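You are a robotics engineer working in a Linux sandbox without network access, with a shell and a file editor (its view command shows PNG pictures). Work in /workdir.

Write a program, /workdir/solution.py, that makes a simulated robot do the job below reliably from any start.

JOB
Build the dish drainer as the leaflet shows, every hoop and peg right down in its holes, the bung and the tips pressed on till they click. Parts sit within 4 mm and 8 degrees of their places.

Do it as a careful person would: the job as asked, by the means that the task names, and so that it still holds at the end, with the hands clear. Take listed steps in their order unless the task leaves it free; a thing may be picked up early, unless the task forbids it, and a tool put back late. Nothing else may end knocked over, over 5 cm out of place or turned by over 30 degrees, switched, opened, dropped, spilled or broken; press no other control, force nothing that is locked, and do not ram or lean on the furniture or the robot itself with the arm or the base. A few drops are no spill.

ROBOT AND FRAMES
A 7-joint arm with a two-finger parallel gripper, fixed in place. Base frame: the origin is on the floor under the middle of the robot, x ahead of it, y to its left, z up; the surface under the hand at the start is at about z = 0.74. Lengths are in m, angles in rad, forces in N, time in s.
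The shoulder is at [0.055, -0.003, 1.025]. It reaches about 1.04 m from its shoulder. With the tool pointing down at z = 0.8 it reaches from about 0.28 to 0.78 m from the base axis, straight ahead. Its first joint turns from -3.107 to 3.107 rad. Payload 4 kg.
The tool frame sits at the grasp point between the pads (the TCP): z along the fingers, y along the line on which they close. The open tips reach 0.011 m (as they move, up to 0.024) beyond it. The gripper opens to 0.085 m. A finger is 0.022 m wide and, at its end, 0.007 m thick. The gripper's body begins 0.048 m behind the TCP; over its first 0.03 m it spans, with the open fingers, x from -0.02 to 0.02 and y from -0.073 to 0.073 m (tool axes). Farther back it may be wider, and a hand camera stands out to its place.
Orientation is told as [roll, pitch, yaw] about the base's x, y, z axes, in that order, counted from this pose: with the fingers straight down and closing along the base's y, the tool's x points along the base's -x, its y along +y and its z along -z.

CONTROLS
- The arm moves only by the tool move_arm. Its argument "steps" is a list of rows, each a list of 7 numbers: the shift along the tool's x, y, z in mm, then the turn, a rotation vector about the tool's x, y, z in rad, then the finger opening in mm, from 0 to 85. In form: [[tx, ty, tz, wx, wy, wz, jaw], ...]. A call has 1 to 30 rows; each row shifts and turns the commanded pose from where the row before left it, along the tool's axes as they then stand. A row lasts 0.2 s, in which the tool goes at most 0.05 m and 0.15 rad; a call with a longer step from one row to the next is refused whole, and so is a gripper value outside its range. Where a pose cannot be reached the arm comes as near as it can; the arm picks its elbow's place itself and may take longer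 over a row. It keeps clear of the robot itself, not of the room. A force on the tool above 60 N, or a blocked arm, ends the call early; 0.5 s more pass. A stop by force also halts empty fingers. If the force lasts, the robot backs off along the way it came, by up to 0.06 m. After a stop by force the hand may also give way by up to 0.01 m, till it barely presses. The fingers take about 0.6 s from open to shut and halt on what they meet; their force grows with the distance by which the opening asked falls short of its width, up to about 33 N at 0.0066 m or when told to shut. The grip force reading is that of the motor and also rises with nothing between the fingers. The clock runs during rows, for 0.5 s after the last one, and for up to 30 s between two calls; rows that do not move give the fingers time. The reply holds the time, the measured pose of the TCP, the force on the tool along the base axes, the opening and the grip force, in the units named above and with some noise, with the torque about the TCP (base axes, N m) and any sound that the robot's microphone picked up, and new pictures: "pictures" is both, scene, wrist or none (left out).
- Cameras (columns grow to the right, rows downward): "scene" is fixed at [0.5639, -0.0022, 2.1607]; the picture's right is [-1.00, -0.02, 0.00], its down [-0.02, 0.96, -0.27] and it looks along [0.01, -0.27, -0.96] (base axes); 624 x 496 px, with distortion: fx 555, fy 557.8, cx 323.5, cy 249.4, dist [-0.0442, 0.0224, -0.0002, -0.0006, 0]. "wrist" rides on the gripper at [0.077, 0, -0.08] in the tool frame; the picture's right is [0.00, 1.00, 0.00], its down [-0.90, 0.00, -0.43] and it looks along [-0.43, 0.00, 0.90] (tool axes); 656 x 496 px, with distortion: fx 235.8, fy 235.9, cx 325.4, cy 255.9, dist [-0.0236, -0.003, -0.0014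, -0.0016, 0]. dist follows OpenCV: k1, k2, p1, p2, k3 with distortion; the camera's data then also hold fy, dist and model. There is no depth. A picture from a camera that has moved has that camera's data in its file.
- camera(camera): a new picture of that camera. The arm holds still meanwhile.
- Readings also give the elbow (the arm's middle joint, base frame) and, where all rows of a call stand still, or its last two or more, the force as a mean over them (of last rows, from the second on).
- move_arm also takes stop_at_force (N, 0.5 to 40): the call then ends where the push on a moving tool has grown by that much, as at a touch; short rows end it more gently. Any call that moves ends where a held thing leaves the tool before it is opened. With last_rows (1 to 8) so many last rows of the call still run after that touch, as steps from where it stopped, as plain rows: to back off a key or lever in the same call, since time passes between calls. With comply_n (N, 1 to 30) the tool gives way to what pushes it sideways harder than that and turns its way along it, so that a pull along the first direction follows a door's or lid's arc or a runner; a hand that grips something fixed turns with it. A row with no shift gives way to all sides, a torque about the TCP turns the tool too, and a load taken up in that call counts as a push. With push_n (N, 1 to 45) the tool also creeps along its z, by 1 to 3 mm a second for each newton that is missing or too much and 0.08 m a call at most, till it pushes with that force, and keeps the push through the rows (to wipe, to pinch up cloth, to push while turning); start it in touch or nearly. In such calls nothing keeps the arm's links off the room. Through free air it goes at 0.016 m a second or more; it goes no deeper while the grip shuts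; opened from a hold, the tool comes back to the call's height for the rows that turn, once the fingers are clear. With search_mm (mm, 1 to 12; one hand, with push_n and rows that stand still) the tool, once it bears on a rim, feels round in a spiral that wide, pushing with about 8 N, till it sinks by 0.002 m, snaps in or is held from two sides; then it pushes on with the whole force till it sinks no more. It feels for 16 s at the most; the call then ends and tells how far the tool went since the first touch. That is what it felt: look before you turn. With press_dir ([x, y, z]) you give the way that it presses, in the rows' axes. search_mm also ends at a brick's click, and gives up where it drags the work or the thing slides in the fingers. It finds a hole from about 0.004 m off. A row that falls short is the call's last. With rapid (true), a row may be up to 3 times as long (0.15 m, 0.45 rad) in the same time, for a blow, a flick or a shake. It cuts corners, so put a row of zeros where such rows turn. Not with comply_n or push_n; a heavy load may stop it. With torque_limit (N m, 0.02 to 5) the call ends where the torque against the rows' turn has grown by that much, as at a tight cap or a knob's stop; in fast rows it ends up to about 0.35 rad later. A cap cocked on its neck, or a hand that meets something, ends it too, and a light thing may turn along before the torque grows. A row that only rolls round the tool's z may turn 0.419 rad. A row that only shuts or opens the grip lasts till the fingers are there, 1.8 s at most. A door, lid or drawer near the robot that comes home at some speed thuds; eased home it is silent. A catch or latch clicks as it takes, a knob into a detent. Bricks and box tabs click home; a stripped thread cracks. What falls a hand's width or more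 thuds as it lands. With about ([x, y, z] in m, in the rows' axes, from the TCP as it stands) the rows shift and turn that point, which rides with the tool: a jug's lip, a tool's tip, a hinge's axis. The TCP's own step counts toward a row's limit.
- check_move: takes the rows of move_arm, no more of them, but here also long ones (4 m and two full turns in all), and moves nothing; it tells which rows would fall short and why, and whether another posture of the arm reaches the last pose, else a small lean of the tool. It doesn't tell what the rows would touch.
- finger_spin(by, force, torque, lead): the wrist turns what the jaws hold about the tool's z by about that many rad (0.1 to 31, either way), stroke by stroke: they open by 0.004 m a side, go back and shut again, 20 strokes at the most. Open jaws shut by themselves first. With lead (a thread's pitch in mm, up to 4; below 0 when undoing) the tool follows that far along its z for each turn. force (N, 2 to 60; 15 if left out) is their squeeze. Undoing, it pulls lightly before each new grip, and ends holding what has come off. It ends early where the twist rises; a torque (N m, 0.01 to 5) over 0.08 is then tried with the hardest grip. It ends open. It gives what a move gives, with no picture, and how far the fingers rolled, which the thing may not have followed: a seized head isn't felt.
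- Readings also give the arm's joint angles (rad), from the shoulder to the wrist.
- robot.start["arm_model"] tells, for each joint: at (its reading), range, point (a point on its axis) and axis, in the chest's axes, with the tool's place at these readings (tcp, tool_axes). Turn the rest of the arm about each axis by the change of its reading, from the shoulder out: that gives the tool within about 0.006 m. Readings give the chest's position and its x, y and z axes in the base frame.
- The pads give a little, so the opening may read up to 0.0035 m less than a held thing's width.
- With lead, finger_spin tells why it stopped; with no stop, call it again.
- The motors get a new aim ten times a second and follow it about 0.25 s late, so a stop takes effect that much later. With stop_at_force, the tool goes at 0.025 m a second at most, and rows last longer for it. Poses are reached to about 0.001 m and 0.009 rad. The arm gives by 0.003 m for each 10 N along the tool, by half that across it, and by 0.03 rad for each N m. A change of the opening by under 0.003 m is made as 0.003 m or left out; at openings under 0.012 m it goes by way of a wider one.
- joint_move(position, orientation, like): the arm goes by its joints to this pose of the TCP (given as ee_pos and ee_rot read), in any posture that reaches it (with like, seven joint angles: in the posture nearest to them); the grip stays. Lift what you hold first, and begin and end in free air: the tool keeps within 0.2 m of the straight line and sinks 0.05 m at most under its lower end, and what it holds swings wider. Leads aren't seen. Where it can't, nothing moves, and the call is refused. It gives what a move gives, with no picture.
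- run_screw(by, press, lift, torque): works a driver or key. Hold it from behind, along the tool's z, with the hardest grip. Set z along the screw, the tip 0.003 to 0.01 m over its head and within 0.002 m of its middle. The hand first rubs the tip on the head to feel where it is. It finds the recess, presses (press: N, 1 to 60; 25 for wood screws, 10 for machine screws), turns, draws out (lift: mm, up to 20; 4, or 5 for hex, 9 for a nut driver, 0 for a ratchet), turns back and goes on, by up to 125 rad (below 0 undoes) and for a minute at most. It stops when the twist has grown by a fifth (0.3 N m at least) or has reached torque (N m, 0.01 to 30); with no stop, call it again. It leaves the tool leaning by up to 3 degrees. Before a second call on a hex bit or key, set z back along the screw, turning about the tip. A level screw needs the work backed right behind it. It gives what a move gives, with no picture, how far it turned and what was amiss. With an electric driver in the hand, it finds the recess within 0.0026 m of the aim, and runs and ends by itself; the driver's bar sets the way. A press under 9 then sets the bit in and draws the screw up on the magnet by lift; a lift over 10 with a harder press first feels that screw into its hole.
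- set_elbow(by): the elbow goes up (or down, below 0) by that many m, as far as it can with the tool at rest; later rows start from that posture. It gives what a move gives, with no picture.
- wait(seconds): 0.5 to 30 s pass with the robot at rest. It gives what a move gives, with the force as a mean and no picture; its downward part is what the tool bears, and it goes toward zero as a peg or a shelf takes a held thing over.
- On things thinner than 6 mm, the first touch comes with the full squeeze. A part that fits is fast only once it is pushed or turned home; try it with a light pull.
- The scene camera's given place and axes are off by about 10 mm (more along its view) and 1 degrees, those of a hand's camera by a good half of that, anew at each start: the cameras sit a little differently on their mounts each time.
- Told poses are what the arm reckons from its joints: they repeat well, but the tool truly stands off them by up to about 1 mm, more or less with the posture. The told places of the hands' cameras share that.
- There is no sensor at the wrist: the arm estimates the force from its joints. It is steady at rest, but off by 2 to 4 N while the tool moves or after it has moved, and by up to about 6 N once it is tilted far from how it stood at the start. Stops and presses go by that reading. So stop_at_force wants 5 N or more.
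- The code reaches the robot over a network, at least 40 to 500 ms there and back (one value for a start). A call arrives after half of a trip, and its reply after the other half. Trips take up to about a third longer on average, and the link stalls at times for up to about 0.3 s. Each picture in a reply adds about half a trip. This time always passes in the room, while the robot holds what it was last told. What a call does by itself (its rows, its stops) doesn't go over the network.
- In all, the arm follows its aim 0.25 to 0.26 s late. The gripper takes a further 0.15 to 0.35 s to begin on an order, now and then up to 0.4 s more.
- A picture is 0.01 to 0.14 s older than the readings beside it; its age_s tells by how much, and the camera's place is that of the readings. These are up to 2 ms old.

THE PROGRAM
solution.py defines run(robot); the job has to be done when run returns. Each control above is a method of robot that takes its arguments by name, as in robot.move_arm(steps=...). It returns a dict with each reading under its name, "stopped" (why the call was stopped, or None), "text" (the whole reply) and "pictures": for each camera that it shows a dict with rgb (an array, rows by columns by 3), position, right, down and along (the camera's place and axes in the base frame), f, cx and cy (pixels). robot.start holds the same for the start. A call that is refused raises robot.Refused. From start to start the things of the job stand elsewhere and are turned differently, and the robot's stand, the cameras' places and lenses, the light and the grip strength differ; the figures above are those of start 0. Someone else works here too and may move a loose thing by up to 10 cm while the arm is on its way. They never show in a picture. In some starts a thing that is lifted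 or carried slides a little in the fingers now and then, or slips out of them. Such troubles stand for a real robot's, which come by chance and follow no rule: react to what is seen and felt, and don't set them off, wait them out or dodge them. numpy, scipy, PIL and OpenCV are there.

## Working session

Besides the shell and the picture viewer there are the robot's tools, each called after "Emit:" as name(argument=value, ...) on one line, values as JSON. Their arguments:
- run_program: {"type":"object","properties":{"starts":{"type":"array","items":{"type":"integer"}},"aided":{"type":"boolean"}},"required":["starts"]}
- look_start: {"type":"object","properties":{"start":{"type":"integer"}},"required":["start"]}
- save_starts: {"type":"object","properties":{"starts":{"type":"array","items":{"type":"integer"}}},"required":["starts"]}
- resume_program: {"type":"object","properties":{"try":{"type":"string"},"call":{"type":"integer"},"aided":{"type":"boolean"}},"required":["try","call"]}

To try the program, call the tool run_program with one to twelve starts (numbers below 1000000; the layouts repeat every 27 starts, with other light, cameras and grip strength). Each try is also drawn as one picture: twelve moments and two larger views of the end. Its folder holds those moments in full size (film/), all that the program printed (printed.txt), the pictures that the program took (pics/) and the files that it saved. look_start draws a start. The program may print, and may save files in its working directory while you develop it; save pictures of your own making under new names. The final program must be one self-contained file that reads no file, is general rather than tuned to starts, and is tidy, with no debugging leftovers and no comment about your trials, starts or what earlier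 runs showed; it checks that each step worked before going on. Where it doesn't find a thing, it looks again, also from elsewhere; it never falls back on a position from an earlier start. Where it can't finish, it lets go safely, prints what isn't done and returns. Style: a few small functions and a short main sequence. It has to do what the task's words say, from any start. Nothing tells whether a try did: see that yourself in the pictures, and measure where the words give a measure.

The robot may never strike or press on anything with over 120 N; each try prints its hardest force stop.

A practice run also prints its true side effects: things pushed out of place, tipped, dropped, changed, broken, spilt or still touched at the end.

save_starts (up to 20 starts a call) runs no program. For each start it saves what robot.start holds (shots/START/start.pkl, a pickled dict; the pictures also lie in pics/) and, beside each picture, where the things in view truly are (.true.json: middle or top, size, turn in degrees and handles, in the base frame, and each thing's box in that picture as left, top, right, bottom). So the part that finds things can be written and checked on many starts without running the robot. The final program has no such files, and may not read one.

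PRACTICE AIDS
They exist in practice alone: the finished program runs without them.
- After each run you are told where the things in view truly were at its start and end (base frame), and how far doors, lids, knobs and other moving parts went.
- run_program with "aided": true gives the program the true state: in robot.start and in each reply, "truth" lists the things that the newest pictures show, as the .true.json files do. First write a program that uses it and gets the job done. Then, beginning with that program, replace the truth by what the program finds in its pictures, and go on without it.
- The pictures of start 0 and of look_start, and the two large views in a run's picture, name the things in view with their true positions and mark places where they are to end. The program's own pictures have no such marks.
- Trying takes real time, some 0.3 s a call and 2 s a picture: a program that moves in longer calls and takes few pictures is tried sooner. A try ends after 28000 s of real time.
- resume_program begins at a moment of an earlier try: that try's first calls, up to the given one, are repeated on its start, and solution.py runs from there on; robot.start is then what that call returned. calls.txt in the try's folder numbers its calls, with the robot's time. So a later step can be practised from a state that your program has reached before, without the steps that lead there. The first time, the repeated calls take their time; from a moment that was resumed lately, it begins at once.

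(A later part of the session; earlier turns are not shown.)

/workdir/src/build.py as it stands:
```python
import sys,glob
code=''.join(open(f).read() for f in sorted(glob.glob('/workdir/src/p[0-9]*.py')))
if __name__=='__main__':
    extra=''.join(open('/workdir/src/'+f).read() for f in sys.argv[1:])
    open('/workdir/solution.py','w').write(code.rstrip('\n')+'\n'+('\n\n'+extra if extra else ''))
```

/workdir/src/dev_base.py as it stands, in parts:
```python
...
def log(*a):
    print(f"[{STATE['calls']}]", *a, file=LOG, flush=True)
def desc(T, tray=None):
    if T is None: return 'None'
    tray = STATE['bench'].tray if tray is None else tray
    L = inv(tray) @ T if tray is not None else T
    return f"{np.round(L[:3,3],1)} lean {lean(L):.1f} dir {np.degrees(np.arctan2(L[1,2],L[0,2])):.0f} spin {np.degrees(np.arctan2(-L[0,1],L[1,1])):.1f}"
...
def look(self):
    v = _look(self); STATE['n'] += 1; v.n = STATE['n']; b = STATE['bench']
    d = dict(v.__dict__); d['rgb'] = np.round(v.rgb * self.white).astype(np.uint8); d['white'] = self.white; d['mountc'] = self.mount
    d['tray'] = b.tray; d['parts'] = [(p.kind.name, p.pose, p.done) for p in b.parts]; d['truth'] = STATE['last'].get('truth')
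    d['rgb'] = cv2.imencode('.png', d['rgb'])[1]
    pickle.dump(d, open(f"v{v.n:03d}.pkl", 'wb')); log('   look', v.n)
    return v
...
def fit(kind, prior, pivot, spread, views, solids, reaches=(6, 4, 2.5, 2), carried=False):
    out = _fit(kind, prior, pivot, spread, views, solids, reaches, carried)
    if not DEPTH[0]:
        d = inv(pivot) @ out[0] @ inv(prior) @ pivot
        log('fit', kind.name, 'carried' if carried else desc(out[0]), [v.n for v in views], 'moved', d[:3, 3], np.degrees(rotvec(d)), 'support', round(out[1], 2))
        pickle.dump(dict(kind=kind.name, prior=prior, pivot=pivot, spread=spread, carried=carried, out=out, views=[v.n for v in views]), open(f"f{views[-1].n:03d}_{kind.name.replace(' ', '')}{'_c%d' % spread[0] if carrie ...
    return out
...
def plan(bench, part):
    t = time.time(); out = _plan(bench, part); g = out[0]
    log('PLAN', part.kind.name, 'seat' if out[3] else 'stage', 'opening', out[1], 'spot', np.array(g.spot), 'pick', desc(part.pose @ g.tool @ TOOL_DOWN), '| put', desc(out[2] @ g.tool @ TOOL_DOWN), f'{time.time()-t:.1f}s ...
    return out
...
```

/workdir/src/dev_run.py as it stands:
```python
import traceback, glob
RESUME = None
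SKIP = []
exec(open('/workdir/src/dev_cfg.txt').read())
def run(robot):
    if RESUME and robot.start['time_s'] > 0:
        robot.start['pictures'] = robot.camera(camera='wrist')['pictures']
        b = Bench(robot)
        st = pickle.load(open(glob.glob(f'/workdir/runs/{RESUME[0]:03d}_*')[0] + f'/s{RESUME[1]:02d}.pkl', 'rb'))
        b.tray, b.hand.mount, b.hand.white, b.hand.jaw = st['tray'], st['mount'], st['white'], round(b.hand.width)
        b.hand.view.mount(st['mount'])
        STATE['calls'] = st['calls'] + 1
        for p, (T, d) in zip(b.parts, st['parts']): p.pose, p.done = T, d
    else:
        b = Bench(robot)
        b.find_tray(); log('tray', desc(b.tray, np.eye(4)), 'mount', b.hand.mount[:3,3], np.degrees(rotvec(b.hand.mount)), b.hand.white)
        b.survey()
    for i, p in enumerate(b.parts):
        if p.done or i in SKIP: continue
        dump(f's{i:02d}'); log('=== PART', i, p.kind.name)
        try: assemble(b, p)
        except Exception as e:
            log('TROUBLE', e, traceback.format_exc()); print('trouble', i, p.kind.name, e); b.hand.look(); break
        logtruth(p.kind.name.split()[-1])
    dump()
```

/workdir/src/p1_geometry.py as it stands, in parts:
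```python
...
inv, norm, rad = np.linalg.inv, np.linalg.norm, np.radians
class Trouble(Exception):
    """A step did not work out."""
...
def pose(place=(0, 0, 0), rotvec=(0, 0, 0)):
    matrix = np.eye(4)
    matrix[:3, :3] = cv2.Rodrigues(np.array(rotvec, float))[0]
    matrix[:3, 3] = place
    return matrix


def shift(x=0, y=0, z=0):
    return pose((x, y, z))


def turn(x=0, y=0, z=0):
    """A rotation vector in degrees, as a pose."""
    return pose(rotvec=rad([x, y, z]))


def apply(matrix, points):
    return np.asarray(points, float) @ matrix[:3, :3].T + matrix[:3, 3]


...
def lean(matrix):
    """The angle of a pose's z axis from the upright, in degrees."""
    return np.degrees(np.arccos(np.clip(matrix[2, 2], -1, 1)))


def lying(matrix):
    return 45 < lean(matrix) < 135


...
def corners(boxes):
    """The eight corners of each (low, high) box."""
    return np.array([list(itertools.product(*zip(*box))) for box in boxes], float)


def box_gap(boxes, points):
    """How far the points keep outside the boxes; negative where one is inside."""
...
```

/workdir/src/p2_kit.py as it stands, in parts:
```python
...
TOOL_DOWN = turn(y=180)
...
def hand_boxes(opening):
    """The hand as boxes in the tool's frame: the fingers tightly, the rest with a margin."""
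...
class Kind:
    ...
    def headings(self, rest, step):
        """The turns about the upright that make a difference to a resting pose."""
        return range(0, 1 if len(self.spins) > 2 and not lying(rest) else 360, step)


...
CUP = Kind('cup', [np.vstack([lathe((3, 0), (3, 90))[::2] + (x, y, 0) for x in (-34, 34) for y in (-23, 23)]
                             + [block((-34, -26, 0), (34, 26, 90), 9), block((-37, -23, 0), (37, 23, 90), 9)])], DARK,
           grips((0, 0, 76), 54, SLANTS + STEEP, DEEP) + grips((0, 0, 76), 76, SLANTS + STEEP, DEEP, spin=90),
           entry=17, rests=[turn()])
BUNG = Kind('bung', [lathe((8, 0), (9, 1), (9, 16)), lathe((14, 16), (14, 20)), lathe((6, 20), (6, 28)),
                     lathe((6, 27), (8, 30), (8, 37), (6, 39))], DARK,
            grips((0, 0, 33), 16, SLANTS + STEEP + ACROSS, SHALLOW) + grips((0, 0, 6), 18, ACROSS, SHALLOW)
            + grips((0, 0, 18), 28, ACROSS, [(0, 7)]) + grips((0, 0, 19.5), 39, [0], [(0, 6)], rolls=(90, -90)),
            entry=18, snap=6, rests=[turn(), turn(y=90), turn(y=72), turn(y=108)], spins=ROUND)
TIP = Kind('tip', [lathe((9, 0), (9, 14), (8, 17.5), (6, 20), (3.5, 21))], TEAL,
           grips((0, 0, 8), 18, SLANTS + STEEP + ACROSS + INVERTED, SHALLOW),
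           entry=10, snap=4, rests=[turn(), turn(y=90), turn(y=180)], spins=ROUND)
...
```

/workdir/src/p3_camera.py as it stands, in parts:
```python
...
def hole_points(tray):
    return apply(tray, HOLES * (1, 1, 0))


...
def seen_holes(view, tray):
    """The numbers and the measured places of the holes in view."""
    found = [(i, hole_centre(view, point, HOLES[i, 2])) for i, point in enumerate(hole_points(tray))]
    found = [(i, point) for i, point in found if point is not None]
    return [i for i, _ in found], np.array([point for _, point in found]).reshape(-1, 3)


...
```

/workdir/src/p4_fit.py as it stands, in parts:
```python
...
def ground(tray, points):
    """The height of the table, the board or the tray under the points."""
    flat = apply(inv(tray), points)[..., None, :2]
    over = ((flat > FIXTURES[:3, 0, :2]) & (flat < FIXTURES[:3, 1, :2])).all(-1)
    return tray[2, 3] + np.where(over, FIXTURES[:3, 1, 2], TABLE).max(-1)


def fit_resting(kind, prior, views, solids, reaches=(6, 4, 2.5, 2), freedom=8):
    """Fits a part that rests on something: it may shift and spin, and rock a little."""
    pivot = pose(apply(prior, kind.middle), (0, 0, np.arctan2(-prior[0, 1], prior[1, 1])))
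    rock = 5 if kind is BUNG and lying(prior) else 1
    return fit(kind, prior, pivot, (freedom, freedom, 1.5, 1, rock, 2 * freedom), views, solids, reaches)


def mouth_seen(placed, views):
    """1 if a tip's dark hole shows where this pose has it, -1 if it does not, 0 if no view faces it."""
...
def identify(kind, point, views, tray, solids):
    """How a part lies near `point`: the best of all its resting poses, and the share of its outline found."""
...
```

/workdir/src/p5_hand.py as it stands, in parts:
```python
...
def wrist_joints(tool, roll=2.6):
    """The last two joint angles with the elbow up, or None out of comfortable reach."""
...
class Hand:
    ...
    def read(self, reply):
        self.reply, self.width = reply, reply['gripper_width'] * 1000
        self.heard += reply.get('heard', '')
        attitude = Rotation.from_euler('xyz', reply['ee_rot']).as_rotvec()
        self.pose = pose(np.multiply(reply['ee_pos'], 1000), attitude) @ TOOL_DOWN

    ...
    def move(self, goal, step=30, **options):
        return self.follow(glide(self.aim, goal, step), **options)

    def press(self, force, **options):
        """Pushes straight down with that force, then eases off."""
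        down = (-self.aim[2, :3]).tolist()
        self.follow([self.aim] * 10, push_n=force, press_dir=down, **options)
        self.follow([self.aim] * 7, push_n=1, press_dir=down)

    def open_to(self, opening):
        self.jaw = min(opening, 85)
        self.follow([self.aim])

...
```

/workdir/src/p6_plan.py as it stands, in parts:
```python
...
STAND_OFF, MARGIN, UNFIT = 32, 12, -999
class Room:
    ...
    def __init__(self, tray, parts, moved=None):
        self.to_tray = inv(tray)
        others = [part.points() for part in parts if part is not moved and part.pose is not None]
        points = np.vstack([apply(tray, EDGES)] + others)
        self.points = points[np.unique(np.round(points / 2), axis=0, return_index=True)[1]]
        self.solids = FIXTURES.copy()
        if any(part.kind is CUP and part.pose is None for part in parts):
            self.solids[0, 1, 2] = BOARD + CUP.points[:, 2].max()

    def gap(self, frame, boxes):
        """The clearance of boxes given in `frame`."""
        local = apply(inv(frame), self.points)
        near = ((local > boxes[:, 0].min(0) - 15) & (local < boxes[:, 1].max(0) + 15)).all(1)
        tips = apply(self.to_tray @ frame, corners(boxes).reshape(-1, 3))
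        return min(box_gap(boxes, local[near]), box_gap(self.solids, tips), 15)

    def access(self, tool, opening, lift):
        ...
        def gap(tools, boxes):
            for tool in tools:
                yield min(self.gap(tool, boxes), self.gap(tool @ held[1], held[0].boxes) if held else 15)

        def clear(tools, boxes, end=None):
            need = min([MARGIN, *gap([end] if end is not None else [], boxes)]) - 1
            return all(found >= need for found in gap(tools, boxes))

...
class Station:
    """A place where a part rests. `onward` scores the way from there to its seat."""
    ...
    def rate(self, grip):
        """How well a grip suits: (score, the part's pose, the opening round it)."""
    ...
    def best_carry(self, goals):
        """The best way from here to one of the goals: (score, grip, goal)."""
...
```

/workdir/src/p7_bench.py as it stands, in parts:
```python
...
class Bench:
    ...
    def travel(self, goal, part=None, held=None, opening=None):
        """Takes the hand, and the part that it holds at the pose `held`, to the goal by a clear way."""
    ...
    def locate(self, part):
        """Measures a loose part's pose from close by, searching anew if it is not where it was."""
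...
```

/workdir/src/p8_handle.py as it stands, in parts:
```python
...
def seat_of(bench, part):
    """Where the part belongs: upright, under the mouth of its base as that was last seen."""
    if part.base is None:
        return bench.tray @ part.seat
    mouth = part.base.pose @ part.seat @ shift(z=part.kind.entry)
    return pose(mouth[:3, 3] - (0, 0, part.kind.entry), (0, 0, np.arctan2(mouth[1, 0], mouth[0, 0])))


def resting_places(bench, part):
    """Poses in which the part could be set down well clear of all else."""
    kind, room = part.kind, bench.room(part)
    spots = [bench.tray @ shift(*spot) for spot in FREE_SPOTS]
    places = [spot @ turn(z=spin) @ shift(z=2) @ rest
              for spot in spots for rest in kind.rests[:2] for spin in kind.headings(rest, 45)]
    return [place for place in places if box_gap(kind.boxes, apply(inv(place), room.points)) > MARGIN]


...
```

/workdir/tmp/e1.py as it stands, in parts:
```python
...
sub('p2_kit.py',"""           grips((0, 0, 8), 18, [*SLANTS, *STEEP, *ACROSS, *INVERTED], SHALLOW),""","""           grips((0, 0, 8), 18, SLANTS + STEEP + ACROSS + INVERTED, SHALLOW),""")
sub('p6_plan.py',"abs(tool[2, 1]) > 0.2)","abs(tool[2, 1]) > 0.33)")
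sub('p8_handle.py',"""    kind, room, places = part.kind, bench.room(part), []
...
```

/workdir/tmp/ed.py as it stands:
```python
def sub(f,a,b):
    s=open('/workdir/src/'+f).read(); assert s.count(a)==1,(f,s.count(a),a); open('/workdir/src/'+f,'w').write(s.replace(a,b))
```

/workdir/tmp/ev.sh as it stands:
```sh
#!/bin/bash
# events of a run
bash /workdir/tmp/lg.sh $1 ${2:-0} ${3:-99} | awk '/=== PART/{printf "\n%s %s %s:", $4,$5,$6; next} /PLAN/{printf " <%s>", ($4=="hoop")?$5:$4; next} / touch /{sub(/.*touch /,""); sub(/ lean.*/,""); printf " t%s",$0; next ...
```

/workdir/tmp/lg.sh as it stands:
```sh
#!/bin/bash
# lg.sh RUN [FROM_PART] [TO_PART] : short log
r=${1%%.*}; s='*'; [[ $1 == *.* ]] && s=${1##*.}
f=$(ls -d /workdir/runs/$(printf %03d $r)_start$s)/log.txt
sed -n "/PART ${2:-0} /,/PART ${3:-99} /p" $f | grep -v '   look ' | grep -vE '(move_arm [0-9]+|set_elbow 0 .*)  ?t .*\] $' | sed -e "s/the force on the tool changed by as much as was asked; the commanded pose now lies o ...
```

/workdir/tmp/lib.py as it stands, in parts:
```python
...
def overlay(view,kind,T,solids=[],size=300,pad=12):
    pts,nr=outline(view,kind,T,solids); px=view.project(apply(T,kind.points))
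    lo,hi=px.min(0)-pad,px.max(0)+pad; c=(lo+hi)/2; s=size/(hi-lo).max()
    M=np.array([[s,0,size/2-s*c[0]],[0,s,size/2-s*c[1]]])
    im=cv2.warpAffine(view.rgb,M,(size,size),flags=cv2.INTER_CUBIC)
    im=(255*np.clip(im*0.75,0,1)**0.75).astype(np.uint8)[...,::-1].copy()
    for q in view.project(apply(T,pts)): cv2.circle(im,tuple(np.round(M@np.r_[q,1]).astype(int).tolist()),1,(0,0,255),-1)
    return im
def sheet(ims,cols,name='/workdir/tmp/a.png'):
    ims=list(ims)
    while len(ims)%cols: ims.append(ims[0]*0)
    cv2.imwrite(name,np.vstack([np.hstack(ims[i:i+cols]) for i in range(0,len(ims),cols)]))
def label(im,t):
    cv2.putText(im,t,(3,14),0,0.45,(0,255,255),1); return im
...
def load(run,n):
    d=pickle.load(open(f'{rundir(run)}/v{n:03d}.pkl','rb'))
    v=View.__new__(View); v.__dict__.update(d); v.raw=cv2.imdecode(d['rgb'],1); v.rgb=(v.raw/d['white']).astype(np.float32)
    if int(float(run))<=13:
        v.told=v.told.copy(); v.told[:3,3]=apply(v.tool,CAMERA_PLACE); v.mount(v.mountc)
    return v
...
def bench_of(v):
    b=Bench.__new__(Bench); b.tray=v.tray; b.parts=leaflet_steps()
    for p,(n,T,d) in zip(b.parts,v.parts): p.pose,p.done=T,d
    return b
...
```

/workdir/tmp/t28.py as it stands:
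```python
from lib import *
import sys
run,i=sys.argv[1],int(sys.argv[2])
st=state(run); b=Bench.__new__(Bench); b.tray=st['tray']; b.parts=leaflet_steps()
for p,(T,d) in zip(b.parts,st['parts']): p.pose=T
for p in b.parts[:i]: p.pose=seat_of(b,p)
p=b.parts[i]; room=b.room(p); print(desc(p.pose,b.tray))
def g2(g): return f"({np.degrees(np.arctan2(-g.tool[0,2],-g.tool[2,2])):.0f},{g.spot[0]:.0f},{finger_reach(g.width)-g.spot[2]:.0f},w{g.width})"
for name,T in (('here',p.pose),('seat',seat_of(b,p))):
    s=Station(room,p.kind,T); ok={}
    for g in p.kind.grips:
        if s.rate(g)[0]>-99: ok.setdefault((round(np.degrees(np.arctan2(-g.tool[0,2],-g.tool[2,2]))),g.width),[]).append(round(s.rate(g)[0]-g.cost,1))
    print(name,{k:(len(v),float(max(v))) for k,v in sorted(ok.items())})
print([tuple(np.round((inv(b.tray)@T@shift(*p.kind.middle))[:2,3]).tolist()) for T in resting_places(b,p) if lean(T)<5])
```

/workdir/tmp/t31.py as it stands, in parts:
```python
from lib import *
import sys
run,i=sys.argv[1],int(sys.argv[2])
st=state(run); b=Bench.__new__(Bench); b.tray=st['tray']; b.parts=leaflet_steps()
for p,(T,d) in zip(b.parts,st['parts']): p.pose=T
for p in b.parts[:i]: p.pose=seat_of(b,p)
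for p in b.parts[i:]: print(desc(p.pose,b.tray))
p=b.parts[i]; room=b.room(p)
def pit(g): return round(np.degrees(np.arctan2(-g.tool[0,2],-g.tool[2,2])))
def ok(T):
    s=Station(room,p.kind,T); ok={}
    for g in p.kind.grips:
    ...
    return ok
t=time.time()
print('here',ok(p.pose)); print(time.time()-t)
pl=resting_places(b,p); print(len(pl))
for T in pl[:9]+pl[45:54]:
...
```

```bash
cd /workdir/tmp; cat > e2.py <<'EOF'
from ed import sub
sub('p1_geometry.py',"""    return np.array([list(itertools.product(*zip(*box))) for box in boxes], float)
""","""    return boxes[:, list(itertools.product((0, 1), repeat=3)), range(3)].reshape(-1, 3)
""")
sub('p1_geometry.py','''"""The eight corners of each (low, high) box."""''','''"""All the corners of some (low, high) boxes."""''')
sub('p6_plan.py',"""        local = apply(inv(frame), self.points)
        near = ((local > boxes[:, 0].min(0) - 15) & (local < boxes[:, 1].max(0) + 15)).all(1)
        tips = apply(self.to_tray @ frame, corners(boxes).reshape(-1, 3))
        return min(box_gap(boxes, local[near]), box_gap(self.solids, tips), 15)
""","""        least = min(box_gap(self.solids, apply(self.to_tray @ frame, corners(boxes))), 15)
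        if least < 0:
            return least
        local = inv(frame)[:3] @ self.points
        near = ((local > boxes[:, 0].min(0)[:, None] - 15) & (local < boxes[:, 1].max(0)[:, None] + 15)).all(0)
        return min(least, box_gap(boxes, local[:, near].T))
""")
sub('p6_plan.py',"""        self.points = points[np.unique(np.round(points / 2), axis=0, return_index=True)[1]]
""","""        points = points[np.unique(np.round(points / 2), axis=0, return_index=True)[1]]
        self.points = np.vstack([points.T, np.ones(len(points))])
""")
s=open('/workdir/src/p8_handle.py').read()
s=s[:s.index('def resting_places')]+'''def resting_places(room, tray, kind):
    """Poses in which a part could be set down well clear of all else."""
    places = [tray @ shift(*spot) @ turn(z=spin) @ shift(z=2) @ rest
              for spot in FREE_SPOTS for rest in kind.rests[:2] for spin in kind.headings(rest, 45)]
    return [place for place in places if box_gap(kind.boxes, (inv(place) @ room.points).T) > MARGIN]


def plan(bench, part):
    """The first carry of the shortest way to the seat: (grip, its start, its goal, whether that is the seat)."""
    room = bench.room(part)
    here, seat = Station(room, part.kind, part.pose), Station(room, part.kind, seat_of(bench, part))
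    goals, stages = [seat], [Station(room, part.kind, place) for place in resting_places(room, bench.tray, part.kind)]
    while goals:
        _, grip, goal = here.best_carry(goals)
        if grip:
            return grip, here, goal, goal is seat
        for stage in stages:
            stage.onward = stage.best_carry(goals)[0]
        goals = sorted((stage for stage in stages if stage.onward > UNFIT / 2), key=lambda stage: -stage.onward)[:12]
        stages = [stage for stage in stages if stage not in goals]
    raise Trouble('there is no way to grip it')


def refit(bench, part, view, spread=(2, 2, 0.3, 0.5, 0.5, 1)):
    """Corrects a resting part's pose from one picture; returns the share of its outline found."""
    pivot = shift(*apply(part.pose, part.kind.middle))
    part.pose, support = fit(part.kind, part.pose, pivot, spread, [view], bench.solids(part), (5, 3, 2, 2))
    return support


def seat_error(bench, part, view):
    """How far the seat lies from where it was thought to be, as seen from the present posture."""
    if part.base is not None:
        before = seat_of(bench, part)
        refit(bench, part.base, view)
        return seat_of(bench, part) @ inv(before)
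    numbers, points = seen_holes(view, bench.tray)
    misses = points - hole_points(bench.tray)[numbers]
    weights = np.exp(-(norm(points - seat_of(bench, part)[:3, 3], axis=1) / 80) ** 2)
    return shift(*weights @ misses / (weights.sum() + 0.2))


class Carry:
    """A part on its way, from the grip to the release. `held` is its pose in the tool's frame."""

    def __init__(self, bench, part, grip):
        self.bench, self.hand, self.part, self.grip, self.held = bench, bench.hand, part, grip, None

    def take(self, start):
        """Grips the part and lifts it clear."""
        hand, part, grip = self.hand, self.part, self.grip
        _, part.pose, opening = start.rate(grip)
        self.bench.travel(part.pose @ grip.tool @ shift(z=-STAND_OFF), opening=opening)
        if refit(self.bench, part, hand.look()) < 0.25:
            raise Trouble('it is no longer there')
        tool = part.pose @ grip.tool
        hand.move(tool @ shift(z=-STAND_OFF))
        if hand.move(tool, 4, stop_at_force=9):
            raise Trouble('the fingers met something')
        x, _, z = (inv(hand.pose) @ tool)[:3, 3]
        hand.open_to(0)
        if not self.holds():
            raise Trouble('the fingers missed it')
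        self.held = shift(x, 0, z) @ inv(grip.tool)
        if hand.move(shift(z=self.lift()) @ hand.aim, 4, stop_at_force=15):
            raise Trouble('it did not come up')

    def lift(self):
        return 25 if self.part.rack is None else 50

    def holds(self):
        return -5 < self.hand.width - self.grip.width < 3

    def bring(self, placed):
        """Carries the part to that pose and measures how it sits in the hand; returns the picture."""
        self.bench.travel(placed @ inv(self.held), self.part, self.held)
        view, solids = self.hand.look(), self.bench.solids(self.part)
        firm, slid = (fit(self.part.kind, self.held, shift(*self.grip.spot), spread, [view], solids, reaches, True)
                      for spread, reaches in (((0.5, 0.3, 0.3, 1, 1, 0.5), (4, 3, 2, 2)),
                                              ((2, 0.3, 3, 2, 6, 0.5), (12, 8, 5, 3, 2, 2))))
        self.held, support = slid if firm[1] < min(0.35, slid[1] - 0.2) else firm
        if support < 0.2:
            raise Trouble('it does not sit right in the hand')
        return view

    def beside(self, placed):
        """A clear pose next to `placed`, in which the part does not hide its seat."""
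        room, tool = self.bench.room(self.part), placed @ inv(self.held)
        for side in (22, -22):
            aside = shift(*side * tool[:3, 1] * (1, 1, 0)) @ tool
            if wrist_joints(aside) and min(room.gap(aside, hand_boxes(self.hand.width)),
                                           room.gap(aside @ self.held, self.part.kind.boxes)) > 4:
                return aside @ self.held
        return placed

    def height(self, goal):
        return (self.hand.pose @ self.held)[2, 3] - goal[2, 3]

    def put_in(self, goal):
        """Lowers the part into its seat, as far as it goes without a click, looking again if it does not enter."""
        hand, kind = self.hand, self.part.kind
        hover, home = shift(z=kind.entry + 9), kind.snap + 3.5
        for _ in range(3):
            view = self.bring(self.beside(hover @ goal))
            aimed = seat_error(self.bench, self.part, view) @ goal
            goal = aimed if self.part.base else goal
            hand.move(hover @ aimed @ inv(self.held), 10)
            hand.move(shift(z=-8) @ aimed @ inv(self.held), 3, stop_at_force=6 if kind.snap else 8)
            log('touch', desc(inv(goal) @ hand.pose @ self.held, np.eye(4)))
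            if self.holds() and self.height(goal) > max(home, 0.7 * kind.entry):
                hand.press(10, search_mm=3)
                log('searched', desc(inv(goal) @ hand.pose @ self.held, np.eye(4)))
            if self.holds() and self.height(goal) > home - 1.5:
                hand.press(10)
                log('pressed', desc(inv(goal) @ hand.pose @ self.held, np.eye(4)))
            if not self.holds():
                raise Trouble('it slipped out')
            if self.height(goal) < home + 0.5:
                return self.release(shift(z=kind.snap) @ goal)
            hand.move(shift(z=kind.entry + 9 - self.height(goal)) @ hand.aim, 4, stop_at_force=15)
        raise Trouble('it does not go in')

    def set_down(self, goal):
        self.bring(shift(z=12) @ goal)
        self.lower(goal)

    def lower(self, goal):
        self.hand.move(shift(z=3) @ goal @ inv(self.held), 4, stop_at_force=8)
        self.hand.move(shift(z=-6) @ goal @ inv(self.held), 1, stop_at_force=5)
        self.release(self.hand.pose @ self.held)

    def release(self, placed):
        self.part.pose, self.held = placed, None
        if self.hand.jaw == 0:
            self.hand.open_to(max(self.hand.width, self.grip.width) + 8)
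        self.hand.move(self.hand.aim @ shift(z=-STAND_OFF), 8, stop_at_force=15)

    def break_off(self):
        """Puts the part back if it is still held, and draws the open hand away."""
        if self.held is not None and self.holds():
            self.bench.travel(shift(z=self.lift()) @ self.part.pose @ inv(self.held), self.part, self.held)
            self.lower(self.part.pose)
        else:
            self.release(self.part.pose)


def carry_on(bench, part):
    """Takes the part one carry nearer to its seat; returns whether it is in it."""
    grip, start, goal, seats = plan(bench, part)
    carry = Carry(bench, part, grip)
    try:
        carry.take(start)
        (carry.put_in if seats else carry.set_down)(goal.rate(grip)[1])
    except Trouble:
        carry.break_off()
        raise
    return seats


def check_seated(bench, part):
    seat = part.pose
    support = refit(bench, part, bench.hand.look(), (2, 2, 1, 2, 2, 2))
    log('placed', desc(inv(seat) @ part.pose, np.eye(4)), support)
    if support < 0.3:
        raise Trouble('it is not seen in its seat')
    part.pose = seat


def click_home(bench, part):
    """Presses the part down with the shut fingertips until it clicks."""
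    hand, seat = bench.hand, Station(bench.room(part), part.kind, part.pose)
    pusher = max(part.kind.pushers, key=lambda grip: seat.rate(grip)[0])
    if seat.rate(pusher)[0] == UNFIT:
        raise Trouble('there is no way to press it')
    tool = seat.rate(pusher)[1] @ pusher.tool
    bench.travel(shift(z=15) @ tool, opening=0)
    hand.move(shift(z=-10) @ tool, 3, stop_at_force=8)
    log('pusher touch', desc(inv(part.pose) @ hand.pose @ inv(tool) @ part.pose, np.eye(4)))
    for force in (27, 40):
        if 'snap' not in hand.heard:
            hand.press(force)
            log('pushed', desc(inv(part.pose) @ hand.pose @ inv(tool) @ part.pose, np.eye(4)))
    hand.move(shift(z=15) @ tool, 8)
    if 'snap' not in hand.heard:
        raise Trouble('it did not click')
    part.pose = shift(z=-part.kind.snap) @ part.pose


def assemble(bench, part):
    """Gets one part into its seat, finding it anew after each set-down or mishap."""
    mishaps = 0
    for _ in range(12):
        try:
            bench.hand.heard = ''
            if part.rack is None:
                bench.locate(part)
            if carry_on(bench, part):
                check_seated(bench, part)
                if part.kind.snap:
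                    click_home(bench, part)
                part.done = True
                return
        except Trouble as trouble:
            log('MISHAP', trouble)
            mishaps += 1
            if mishaps > 2:
                raise
    raise Trouble('it does not come to its seat')
'''
open('/workdir/src/p8_handle.py','w').write(s)
sub('dev_base.py',"""    log('PLAN', part.kind.name, 'seat' if out[3] else 'stage', 'opening', out[1], 'spot', np.array(g.spot), 'pick', desc(part.pose @ g.tool @ TOOL_DOWN), '| put', desc(out[2] @ g.tool @ TOOL_DOWN), f'{time.time()-t:.1f}s')""",
"""    a, b = out[1].rate(g), out[2].rate(g)
    log('PLAN', part.kind.name, ('seat' if out[3] else 'stage') + f"{lean(a[1] @ g.tool @ TOOL_DOWN):.0f}/{lean(b[1] @ g.tool @ TOOL_DOWN):.0f}", 'w', g.width, 'opening', a[2], 'spot', np.array(g.spot), 'pick', desc(a[1] @ g.tool @ TOOL_DOWN), '| put', desc(b[1] @ g.tool @ TOOL_DOWN), f'{time.time()-t:.1f}s')""")
EOF
python3 e2.py; grep -n "room.points\|\.points" ../src/p6_plan.py ../src/p7_bench.py; sed -i 's/resting_places(b,p)/resting_places(room,b.tray,p.kind)/' t28.py t31.py; python3 -m cProfile -s tottime t26.py 17.8 | head -24
```

```text
../src/p6_plan.py:18:        others = [part.points() for part in parts if part is not moved and part.pose is not None]
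../src/p6_plan.py:21:        self.points = np.vstack([points.T, np.ones(len(points))])
../src/p6_plan.py:24:            self.solids[0, 1, 2] = BOARD + CUP.points[:, 2].max()
../src/p6_plan.py:31:        local = inv(frame)[:3] @ self.points
../src/p7_bench.py:124:                views = self.look_from(self.viewpoints(part.points()[::7], 3, (115 + size, 150 + size, 200 + size), part))
-- 17.8 [ 516. -361.]
   0 bung 160,-124 l91 [0,7 w28 16/15 s1.2/3.4 ->360,-151 l90] [0,5 w16 55/35 s2.2/2.4] 13s
   1 cup 278,31 l2 [0,12 w76 2/0 s4.1/4.4] 0s
   14 tip 440,-181 l174 [0,3 w18 39/45 s1.1/-0.2 ->367,-177 l90] [-6,5 w18 35/55 s2.2/2.2] 57s
         51914696 function calls (51805385 primitive calls) in 78.842 seconds

   Ordered by: internal time

   ncalls  tottime  percall  cumtime  percall filename:lineno(function)
   268546   16.764    0.000   18.971    0.000 <string>:80(box_gap)
   170660    9.905    0.000   34.044    0.000 <string>:636(gap)
   741853    9.820    0.000   28.509    0.000 <string>:508(wrist_joints)
   714886    5.205    0.000    7.485    0.000 _index_tricks_impl.py:344(__getitem__)
  1592208    3.294    0.000    5.887    0.000 _linalg.py:2623(norm)
  1297678    2.542    0.000   76.562    0.000 <string>:695(rate)
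   850245    2.335    0.000    2.335    0.000 <string>:504(wrist_offset)
  1045595    2.134    0.000    2.134    0.000 _methods.py:98(_clip)
  2732886    1.924    0.000    1.924    0.000 {built-in method numpy.array}
   476728    1.793    0.000    1.793    0.000 {Rodrigues}
   170660    1.576    0.000    1.772    0.000 <string>:75(corners)
   117312    1.232    0.000   60.090    0.001 <string>:645(access)
   549644    1.231    0.000    1.231    0.000 {method 'reduce' of 'numpy.ufunc' objects}
  1592209    1.176    0.000    1.176    0.000 {method 'dot' of 'numpy.ndarray' objects}
   476728    1.041    0.000    4.274    0.000 <string>:19(pose)
```

```bash
cd /workdir; python3 src/build.py dev_base.py dev_run.py; python3 -c "import ast;ast.parse(open('solution.py').read())"
```

```text
(no output)
```

Emit:
run_program(starts=[0,8], aided=true)

```text
start 0: the program ran to its end; ended at 772 s after 310 calls; force stops 0; side effects: none; picture: runs/018_start0/film.png
truly, at the start (base frame, m): plate hoop middle [0.752, -0.141, 0.803], turned -135.0 degrees; plate hoop middle [0.729, -0.163, 0.803], turned -135.0 degrees; plate hoop middle [0.706, -0.186, 0.803], turned -135.0 degrees; plate hoop middle [0.684, -0.209, 0.803], turned -135.0 degrees; plate hoop middle [0.661, -0.231, 0.803], turned -135.0 degrees; plate hoop middle [0.638, -0.254, 0.803], turned -135.0 degrees; glass peg middle [0.356, -0.586, 0.814], turned -135.0 degrees; glass peg middle [0.323, -0.619, 0.814], turned -135.0 degrees; glass peg middle [0.29, -0.651, 0.814], turned -135.0 degrees; glass peg middle [0.258, -0.684, 0.814], turned -135.0 degrees; tall hoop middle [0.782, -0.287, 0.826], turned -135.0 degrees; cutlery cup middle [0.37, -0.673, 0.795], turned -158.0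 degrees; cup divider middle [0.339, -0.744, 0.807], turned -135.0 degrees; peg tip middle [0.303, -0.515, 0.76], turned -135.0 degrees; peg tip middle [0.265, -0.559, 0.76], turned -135.0 degrees; peg tip middle [0.235, -0.6, 0.76], turned -135.0 degrees
truly, at the end (base frame, m): plate hoop middle [0.752, -0.141, 0.803], turned -135.0 degrees; plate hoop middle [0.729, -0.164, 0.803], turned -135.0 degrees; plate hoop middle [0.706, -0.186, 0.803], turned -135.0 degrees; plate hoop middle [0.684, -0.209, 0.803], turned -135.0 degrees; plate hoop middle [0.661, -0.231, 0.803], turned -135.0 degrees; plate hoop middle [0.639, -0.254, 0.803], turned -135.0 degrees; glass peg middle [0.356, -0.586, 0.814], turned -135.0 degrees; glass peg middle [0.323, -0.619, 0.814], turned -135.0 degrees; glass peg middle [0.291, -0.651, 0.814], turned -135.0 degrees; glass peg middle [0.258, -0.684, 0.814], turned -135.0 degrees; tall hoop middle [0.782, -0.287, 0.826], turned -135.0 degrees; cutlery cup middle [0.516, -0.601, 0.802], turned -135.0 degrees; cup divider middle [0.34, -0.743, 0.807], turned -135.0 degrees; peg tip middle [0.303, -0.515, 0.76], turned -135.0 degrees; peg tip middle [0.265, -0.559, 0.76], turned -135.0 degrees; peg tip middle [0.235, -0.6, 0.76], turned -135.0 degrees
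trouble 1 cup it is not to be seen

start 8: the program ran to its end; ended at 894 s after 411 calls; force stops 0; side effects: none; picture: runs/018_start8/film.png
truly, at the start (base frame, m): plate hoop middle [0.716, -0.035, 0.803], turned -135.0 degrees; plate hoop middle [0.694, -0.057, 0.803], turned -135.0 degrees; plate hoop middle [0.671, -0.08, 0.803], turned -135.0 degrees; plate hoop middle [0.648, -0.103, 0.803], turned -135.0 degrees; plate hoop middle [0.626, -0.125, 0.803], turned -135.0 degrees; plate hoop middle [0.603, -0.148, 0.803], turned -135.0 degrees; glass peg middle [0.32, -0.48, 0.814], turned -135.0 degrees; glass peg middle [0.288, -0.513, 0.814], turned -135.0 degrees; glass peg middle [0.255, -0.545, 0.814], turned -135.0 degrees; glass peg middle [0.223, -0.578, 0.814], turned -135.0 degrees; tall hoop middle [0.747, -0.181, 0.826], turned -135.0 degrees; cutlery cup middle [0.341, -0.58, 0.795], turned -23.0 degrees; cup divider middle [0.303, -0.638, 0.807], turned -135.0 degrees; peg tip middle [0.271, -0.424, 0.76], turned -135.0 degrees; peg tip middle [0.23, -0.453, 0.76], turned -135.0 degrees; peg tip middle [0.2, -0.494, 0.76], turned -135.0 degrees
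truly, at the end (base frame, m): plate hoop middle [0.598, -0.237, 0.806], turned -135.0 degrees; plate hoop middle [0.577, -0.258, 0.806], turned -136.0 degrees; plate hoop middle [0.555, -0.28, 0.806], turned -135.0 degrees; plate hoop middle [0.534, -0.301, 0.806], turned -136.0 degrees; plate hoop middle [0.513, -0.322, 0.806], turned -135.0 degrees; plate hoop middle [0.491, -0.343, 0.806], turned -136.0 degrees; glass peg middle [0.466, -0.403, 0.817], turned -120.0 degrees; glass peg middle [0.417, -0.353, 0.817], turned -120.0 degrees; glass peg middle [0.413, -0.456, 0.817], turned -105.0 degrees; glass peg middle [0.364, -0.406, 0.817], turned -105.0 degrees; tall hoop middle [0.616, -0.363, 0.829], turned -135.0 degrees; cutlery cup middle [0.478, -0.486, 0.802], turned 44.0 degrees; cup divider middle [0.478, -0.487, 0.814], turned -136.0 degrees; peg tip middle [0.271, -0.424, 0.76], turned -135.0 degrees; peg tip middle [0.23, -0.453, 0.76], turned -135.0 degrees; peg tip middle [0.2, -0.494, 0.76], turned -135.0 degrees
trouble 14 tip it is no longer there
```

```bash
cd /workdir/tmp; bash ev.sh 18.0; bash ev.sh 18.8; W=200 bash lg.sh 18.0 0 2 | grep -E 'PLAN|MISHAP|identify|placed|push|touch|fit' | head -50
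```

```text
0 bung : <stage14/0> <seat35/55> t[-0.3 0.9 12.6] SEARCH[-0.6 0.7 7.2] =[-0.1 0.5 -0.3] lean 1.2 0.81 t[-0.5 1.3 2.7] <seat19/30> t[-5.9 4. 8.6] p[-5.7 3.8 6.7] =[-5.2 4.3 0.] lean 0.4 0.93 t[-0.7 0.3 2.6] (snap)
1 cup : <seat9/10> t[-2.5 -4. 17.7] SEARCH[-4.7 -8. 1.3] =[2.2 -2.4 0.] lean 0.6 0.07 [308] TROUBLE it is not to be seen Traceback (most recent call last):

0 bung : <stage15/15> <seat35/55> t[-0.2 -0.1 12.7] SEARCH[-0.2 -0.2 8.4] p[-0.4 -0.2 8.3] =[-0.5 -0.2 0.7] lean 1.0 0.82 t[-1.4 -1.3 0.9] (snap)
1 cup : <seat1/0> t[0.2 -0.3 5.6] p[0.2 -1.1 5.9] t[0. -1.3 5.1] p[-0.5 -1.5 5.2] t[0.2 -1.5 4.5] p[0.1 -1.7 4.5] <seat2/0> t[-0.6 -0.1 -0.1] =[-0.6 -1.2 1.2] lean 0.5 0.84
2 divider : <seat5/5> t[-1.1 -0.3 -1.1] =[-1.9 0.9 -1.4] lean 1.0 0.81
3 tall hoop: <seat10/10> t[-0.2 1. 0.] =[-0.6 -1.8 0.1] lean 1.4 0.63
4 plate hoop: <seat0/0> !!stopped in row 9: the held thing left the tool; the commanded pose is now the measured one'] <seat0/0> t[-0.2 -1. -0.3] =[0.7 0.4 -0.1] lean 0.2 0.69
5 plate hoop: <seat0/0> t[-0.2 -0. 0.1] =[-0.1 0.3 -0.1] lean 0.2 0.71
6 plate hoop: <seat0/0> t[0.6 -0.5 -0.1] =[1. 1.2 -0.6] lean 0.6 0.70
7 plate hoop: <seat0/0> t[0.2 -0.1 -0.1] =[0.7 0.8 -0.4] lean 0.4 0.71
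8 plate hoop: <seat0/0> t[-0.1 -0.6 -0.2] =[0.5 -0.2 -0.3] lean 0.4 0.74
9 plate hoop: <seat0/0> t[0.3 -0.6 0.7] =[1. 1. -0.1] lean 0.3 0.74
10 peg : <seat0/0> t[-0. 0.1 0.] =[3.9 0.1 -0.3] lean 1.7 0.92
11 peg : <seat0/0> t[-0.3 0.5 0.5] =[0.1 -0.2 -0.7] lean 0.4 0.60
12 peg : <seat0/0> t[-1. 0.3 0.3] =[3. 0.1 -0.2] lean 1.1 0.91
13 peg : <seat0/0> t[-1.3 -0.2 0.4] =[1.5 -0.3 -0.2] lean 0.5 0.63
14 tip : <seat3/0> <seat1/0> [409] TROUBLE it is no longer there Traceback (most recent call last):
[48] identify bung [ 160.  -156.    -4.5] [12, 13, 14] -> [ 153.4 -170.6  -10.4] lean 90.0 dir 62 spin 61.6 0.69 2.4s
[48] PLAN bung stage14/0 w 16 opening 30 spot [ 0.  0. 17.] pick [ 165.5 -139.6    6.1] lean 14.2 dir 152 spin -118.4 | put [ 360.  -183.5    9. ] lean 0.0 dir -63 spin 90.0 6.3s
[51] fit bung [ 153.2 -171.   -10.3] lean 90.1 dir 62 spin -117.7 [15] moved [0.1 0.5 0. ] [0.1 0.  0.7] support 0.54
[58] fit bung carried [16] moved [ 1.1 -0.   0.2] [ 0.1 -0.3 -0.3] support 0.75
[58] fit bung carried [16] moved [ 0.8 -0.   0.8] [ 0.6 -1.1 -0.3] support 0.73
[74] identify bung [ 356.  -168.    -4.5] [17, 18, 19] -> [ 358.3 -150.2  -10.4] lean 89.8 dir -91 spin -90.7 0.74 2.0s
[74] PLAN bung seat35/55 w 16 opening 30 spot [ 0.  0. 21.] pick [ 357.1 -195.2    7. ] lean 34.9 dir -94 spin 89.3 | put [44.9 63.4 27.1] lean 55.0 dir -30 spin -30.0 0.4s
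[77] fit bung [ 358.4 -148.9  -10.8] lean 89.9 dir -91 spin 89.3 [20] moved [ 0.8 -1.  -0.4] [-0.1 -0.   0. ] support 0.91
[85] fit bung carried [21] moved [0.3 0.1 0.1] [0.3 0.1 0.1] support 0.82
[85] fit bung carried [21] moved [ 1.1  0.1 -1. ] [1.4 1.2 0.1] support 0.82
[87] touch [-0.3  0.9 12.6] lean 0.3 dir 126 spin -0.2
[88]    move_arm 10 {'push_n': 10, 'search_mm': 3} t 213.6 [45.2 64.  31.7] F [-0.5, -0.7, 3.9] w 15.7 ['the tool went since the first touch: [-0.0005, -0.0001, -0.0065]', 'stopped in row 10: it sank 
[89]    move_arm 7 {'push_n': 1} t 215.7 [45.  64.1 33.6] F [-0.7, -0.8, 0.2] w 15.7 
[93] fit bung [ 30.2  72.5 -12.3] lean 1.2 dir 129 spin -30.1 [22] moved [ 0.6 -0.5 -0.3] [ 0.1  1.2 -0.1] support 0.81
[93] placed [-0.1  0.5 -0.3] lean 1.2 dir 159 spin -0.1 0.8052162372656051
[96] pusher touch [-0.5  1.3  2.7] lean 0.7 dir -106 spin 0.1
[97]    move_arm 10 {'push_n': 27} t 232.8 [29.8 69.5 51.8] F [-5.9, 5.5, 26.9] w 0.0 
[98]    move_arm 7 {'push_n': 1} t 234.8 [30.  66.6 53.2] F [0.6, -0.2, 3.0] w 0.0 
[98] pushed [-0.3  0.8  3.1] lean 0.1 dir -118 spin 0.1
[99]    move_arm 10 {'push_n': 40} t 237.4 [30.3 72.2 50.5] F [-8.0, 7.5, 39.6] w 0.0 
[100]    move_arm 7 {'push_n': 1} t 239.6 [30.3 66.1 52.7] F [-1.1, 0.2, 4.5] w 0.0 
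[100] pushed [0.1 0.5 2.6] lean 0.2 dir -101 spin 0.1
[101] MISHAP it did not click
[111] identify bung [32.  76.  19.5] [23, 24, 25] -> [30.4 71.8 -9.5] lean 10.6 dir 87 spin 127.0 0.79 2.4s
[111] PLAN bung seat19/30 w 16 opening 30 spot [-4.  0. 17.] pick [30.3 76.  40.4] lean 19.5 dir -100 spin -97.5 | put [30.  66.9 31.8] lean 30.0 dir -90 spin -90.0 0.5s
[114] fit bung [30.3 71.8 -9.7] lean 10.6 dir 87 spin -97.6 [26] moved [ 0.   0.1 -0.3] [-0.   0.  -0.1] support 0.95
[121] fit bung carried [27] moved [0.1 0.  0.7] [ 0.   1.3 -0. ] support 0.78
[121] fit bung carried [27] moved [-0.8 -0.   3. ] [ 0.  -1.3  0. ] support 0.86
[123] touch [-5.9  4.   8.6] lean 0.3 dir -17 spin -0.2
[124]    move_arm 10 {'push_n': 10} t 293.4 [33.6 72.1 38.6] F [-3.0, -0.6, 10.0] w 15.7 
[125]    move_arm 7 {'push_n': 1} t 295.4 [33.6 72.1 38.6] F [0.6, -4.1, 1.1] w 15.7 
[129] fit bung [ 34.3  77.2 -12. ] lean 0.4 dir -10 spin -90.3 [28] moved [ 0.5 -6.8  0. ] [ 0.2 -0.3 -0.3] support 0.93
[129] placed [-5.2  4.3  0. ] lean 0.4 dir 80 spin -0.3 0.9264755830005248
[131] pusher touch [-0.7  0.3  2.6] lean 0.4 dir -36 spin 0.2
[132]    move_arm 10 {'push_n': 27} t 307.9 [29.3 69.9 46.3] F [-4.9, 4.4, 26.8] w 0.0 ['heard: snap']
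[133]    move_arm 7 {'push_n': 1} t 310.0 [29.8 66.1 45.9] F [1.7, -2.0, 0.8] w 0.0 
[133] pushed [-0.6 -0.  -4.2] lean 0.3 dir -29 spin 0.2
[143] identify cup [280.  16.  21.] [29, 30, 31] -> [273.8  17.  -24.7] lean 0.9 dir 71 spin 156.9 0.52 0.7s
[143] PLAN cup seat9/10 w 76 opening 85 spot [0.  0.  2.3] pick [274.1  17.8  53.6] lean 9.1 dir -114 spin -113.1 | put [115.   61.6  61.3] lean 10.0 dir -90 spin -90.0 0.0s
[146] fit cup [274.2  16.7 -24.8] lean 1.1 dir 86 spin 157.3 [32] moved [-0.2 -0.  -0.1] [0.1 0.3 0.5] support 0.45
[153] fit cup carried [33] moved [-0.1  0.  -0.6] [0.1 0.6 0.5] support 0.42
[153] fit cup carried [33] moved [-0.1  0.1 -1.3] [0.1 0.7 0.7] support 0.46
[155] touch [-2.5 -4.  17.7] lean 0.1 dir -67 spin 0.0
[156]    move_arm 10 {'push_n': 10, 'search_mm': 3} t 362.4 [120.3  69.4  60.9] F [-0.5, -0.1, 2.0] w 75.9 ['the tool went since the first touch: [0.0005, -0.0044, -0.017]', 'stopped in row 10: it san
[157]    move_arm 7 {'push_n': 1} t 364.4 [120.3  69.1  61.6] F [-0.1, -0.6, -0.1] w 75.9 
[161] fit cup [112.8  64.4 -17. ] lean 0.6 dir -47 spin 179.5 [34] moved [ 2.8 -0.1  0. ] [-0.  -0.6 -0.5] support 0.07
[161] placed [ 2.2 -2.4  0. ] lean 0.6 dir 133 spin -0.5 0.06770054145667555
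[161] MISHAP it is not seen in its seat
[170] identify cup [120.  72.  45.] [35, 36, 37] -> [120.3  70.5  -1.1] lean 0.6 dir -109 spin 108.8 0.15 0.8s
[183] identify cup [128.  68.  45.] [38, 39, 40, 41] -> [126.4  69.3  -2.4] lean 3.2 dir 144 spin 50.9 0.22 0.9s
```

```bash
cd /workdir/tmp; W=200 bash lg.sh 18.8 14 15 | cut -c1-220 | head -30;  W=200 bash lg.sh 18.8 1 2 | grep -E 'fit|touch|press'
```

```text
[370] === PART 14 tip
[375]    set_elbow 0 {'by': 0.15} t 778.4 [ 437.6 -173.4   14.2] F [-2.5, 2.5, 2.4] w 85.2 ['out of reach, approached as far as the arm can: row 1']
[381] identify tip [ 440.  -184.   -23.5] [73, 74, 75] -> [ 436.8 -171.9  -24.7] lean 85.1 dir -74 spin -74.2 0.46 0.6s
[381] identify tip [ 324.  -136.   -13.5] [73, 74, 75] -> [ 319.1 -128.1   -6. ] lean 179.1 dir 48 spin 106.3 0.58 0.6s
[381] MISHAP there is no way to grip it
[391] identify tip [ 276.  -132.   -13.5] [76, 77, 78] -> [ 268.3 -136.9  -24.4] lean 2.6 dir 69 spin 154.2 0.76 0.6s
[391] PLAN tip seat3/0 w 18 opening 32 spot [ 0.  0. 20.] pick [ 268.7 -135.7    3.5] lean 2.6 dir 69 spin -115.8 | put [ 65.  -5. 121.] lean 0.0 dir 90 spin -90.0 1.3s
[394] fit tip [ 268.4 -137.1  -24.4] lean 2.6 dir 69 spin -115.8 [79] moved [-0.2  0.1  0. ] [-0. -0.  0.] support 0.22
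[395]    move_arm 5 {saf: 15} t 855.1 [ 270.3 -133.5   67.7] F [-0.5, 2.6, -0.4] w 31.9 
[395] MISHAP it is no longer there
[404] identify tip [ 276.  -136.   -13.5] [80, 81, 82] -> [ 268.1 -136.3  -24.3] lean 1.1 dir -16 spin 121.5 0.73 0.5s
[404] PLAN tip seat1/0 w 18 opening 32 spot [ 0.  0. 19.] pick [ 268.6 -136.4    2.6] lean 1.1 dir -16 spin -118.5 | put [ 65.  -5. 120.] lean 0.0 dir 90 spin -90.0 1.5s
[408] fit tip [ 268.1 -136.3  -24.3] lean 1.1 dir -16 spin -118.5 [83] moved [-0.  0. -0.] [-0.  0.  0.] support 0.0
[409]    move_arm 5 {saf: 15} t 892.2 [ 269.3 -136.8   66.9] F [-0.1, 3.5, 0.3] w 31.7 
[409] MISHAP it is no longer there
[409] TROUBLE it is no longer there Traceback (most recent call last):
  File "solution.py", line 1164, in run
    try: assemble(b, p)
         ~~~~~~~~^^^^^^
  File "solution.py", line 1059, in assemble
    if carry_on(bench, part):
       ~~~~~~~~^^^^^^^^^^^^^
  File "solution.py", line 1014, in carry_on
    carry.take(start)
    ~~~~~~~~~~^^^^^^^
  File "solution.py", line 917, in take
    raise Trouble('it is no longer there')
<run_path>.Trouble: it is no longer there

[109] fit cup [279.1  31.8 -24.8] lean 0.5 dir 52 spin 112.5 [26] moved [-0.3 -0.7 -0.4] [-0.1  0.3  1. ] support 0.44
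[116] fit cup carried [27] moved [-0.   0.3 -0.2] [0.1 0.  0.2] support 0.6
[116] fit cup carried [27] moved [ 0.   0.4 -0.7] [ 0.3  0.2 -0.5] support 0.54
[118] touch [ 0.2 -0.3  5.6] lean 0.5 dir -99 spin -0.1
[120] pressed [ 0.2 -1.1  5.9] lean 0.3 dir 108 spin -0.1
[124] fit cup carried [28] moved [-0.1  0.2  0.3] [-0.1  0.5  0.2] support 0.39
[124] fit cup carried [28] moved [0.  0.1 4.6] [-0.1  0.1  0.1] support 0.64
[126] touch [ 0.  -1.3  5.1] lean 0.2 dir 81 spin 0.1
[128] pressed [-0.5 -1.5  5.2] lean 0.4 dir 85 spin -0.0
[132] fit cup carried [29] moved [0.  0.  0.6] [-0.1  0.2  0.3] support 0.35
[132] fit cup carried [29] moved [0.1 0.  4.8] [-0.2 -0.4  0.2] support 0.49
[134] touch [ 0.2 -1.5  4.5] lean 0.3 dir 74 spin -0.2
[136] pressed [ 0.1 -1.7  4.5] lean 0.3 dir 74 spin 0.1
[155] fit cup [278.7  32.9 -25.2] lean 1.4 dir 52 spin 113.4 [33] moved [-0.5 -0.3 -0.5] [-0.3  0.3  0.1] support 0.54
[162] fit cup carried [34] moved [-0.5  0.3  0. ] [0.3 0.5 0.2] support 0.58
[162] fit cup carried [34] moved [-0.7  0.4 -0.6] [ 0.6  1.  -0.4] support 0.56
[164] touch [-0.6 -0.1 -0.1] lean 0.3 dir -28 spin -0.1
[168] fit cup [115.6  63.2 -15.8] lean 0.5 dir -108 spin 179.8 [35] moved [ 0.2 -0.8  1.2] [-0.5 -0.2 -0.2] support 0.84
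```

```bash
cd /workdir/tmp; cat > t32.py <<'EOF'
from lib import *
import sys
run=sys.argv[1]; ns=[int(x) for x in sys.argv[2].split(',')]; kind={'tip':TIP,'bung':BUNG,'cup':CUP}[sys.argv[3]]; pt=[float(x) for x in sys.argv[4].split(',')]
vs=[load(run,n) for n in ns]; b=bench_of(vs[0]); P=apply(b.tray,pt)
part=min([p for p in b.parts if p.kind is kind and p.pose is not None],key=lambda p:norm(p.pose[:3,3]-P)); print('prior',desc(part.pose,b.tray))
sol=b.solids(part)
T,s=identify(kind,P,vs,b.tray,sol); print(desc(T,b.tray),s, mouth_seen(T,vs))
ims=[label(overlay(v,kind,T,sol,330,30),str(v.n)) for v in vs]
floor=ground(b.tray,P)
for rest in kind.rests:
    if lying(rest): continue
    T,s=fit_resting(kind,shift(*P[:2],floor)@rest,vs,sol,(12,8,5,3),15); T,s=fit_resting(kind,T,vs,sol,(3,2,2,2)); print(desc(T,b.tray),s, mouth_seen(T,vs))
ims+=[label(overlay(v,kind,T,sol,330,30),str(v.n)) for v in vs]
sheet(ims,len(vs))
EOF
python3 t32.py 18.8 73,74,75 tip 440,-184,-23.5
```

```text
prior [ 439.9 -180.6  -14.9] lean 173.6 dir -128 spin 157.8
[ 436.8 -171.9  -24.7] lean 85.1 dir -74 spin -74.2 0.4649238471125763 0.0
[ 439.3 -181.6  -31.4] lean 4.8 dir 73 spin 140.6 0.33740358946259497 0.0
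[ 439.9 -180.7  -14.6] lean 173.6 dir -102 spin 126.6 0.33864759019947843 -0.24836494
```

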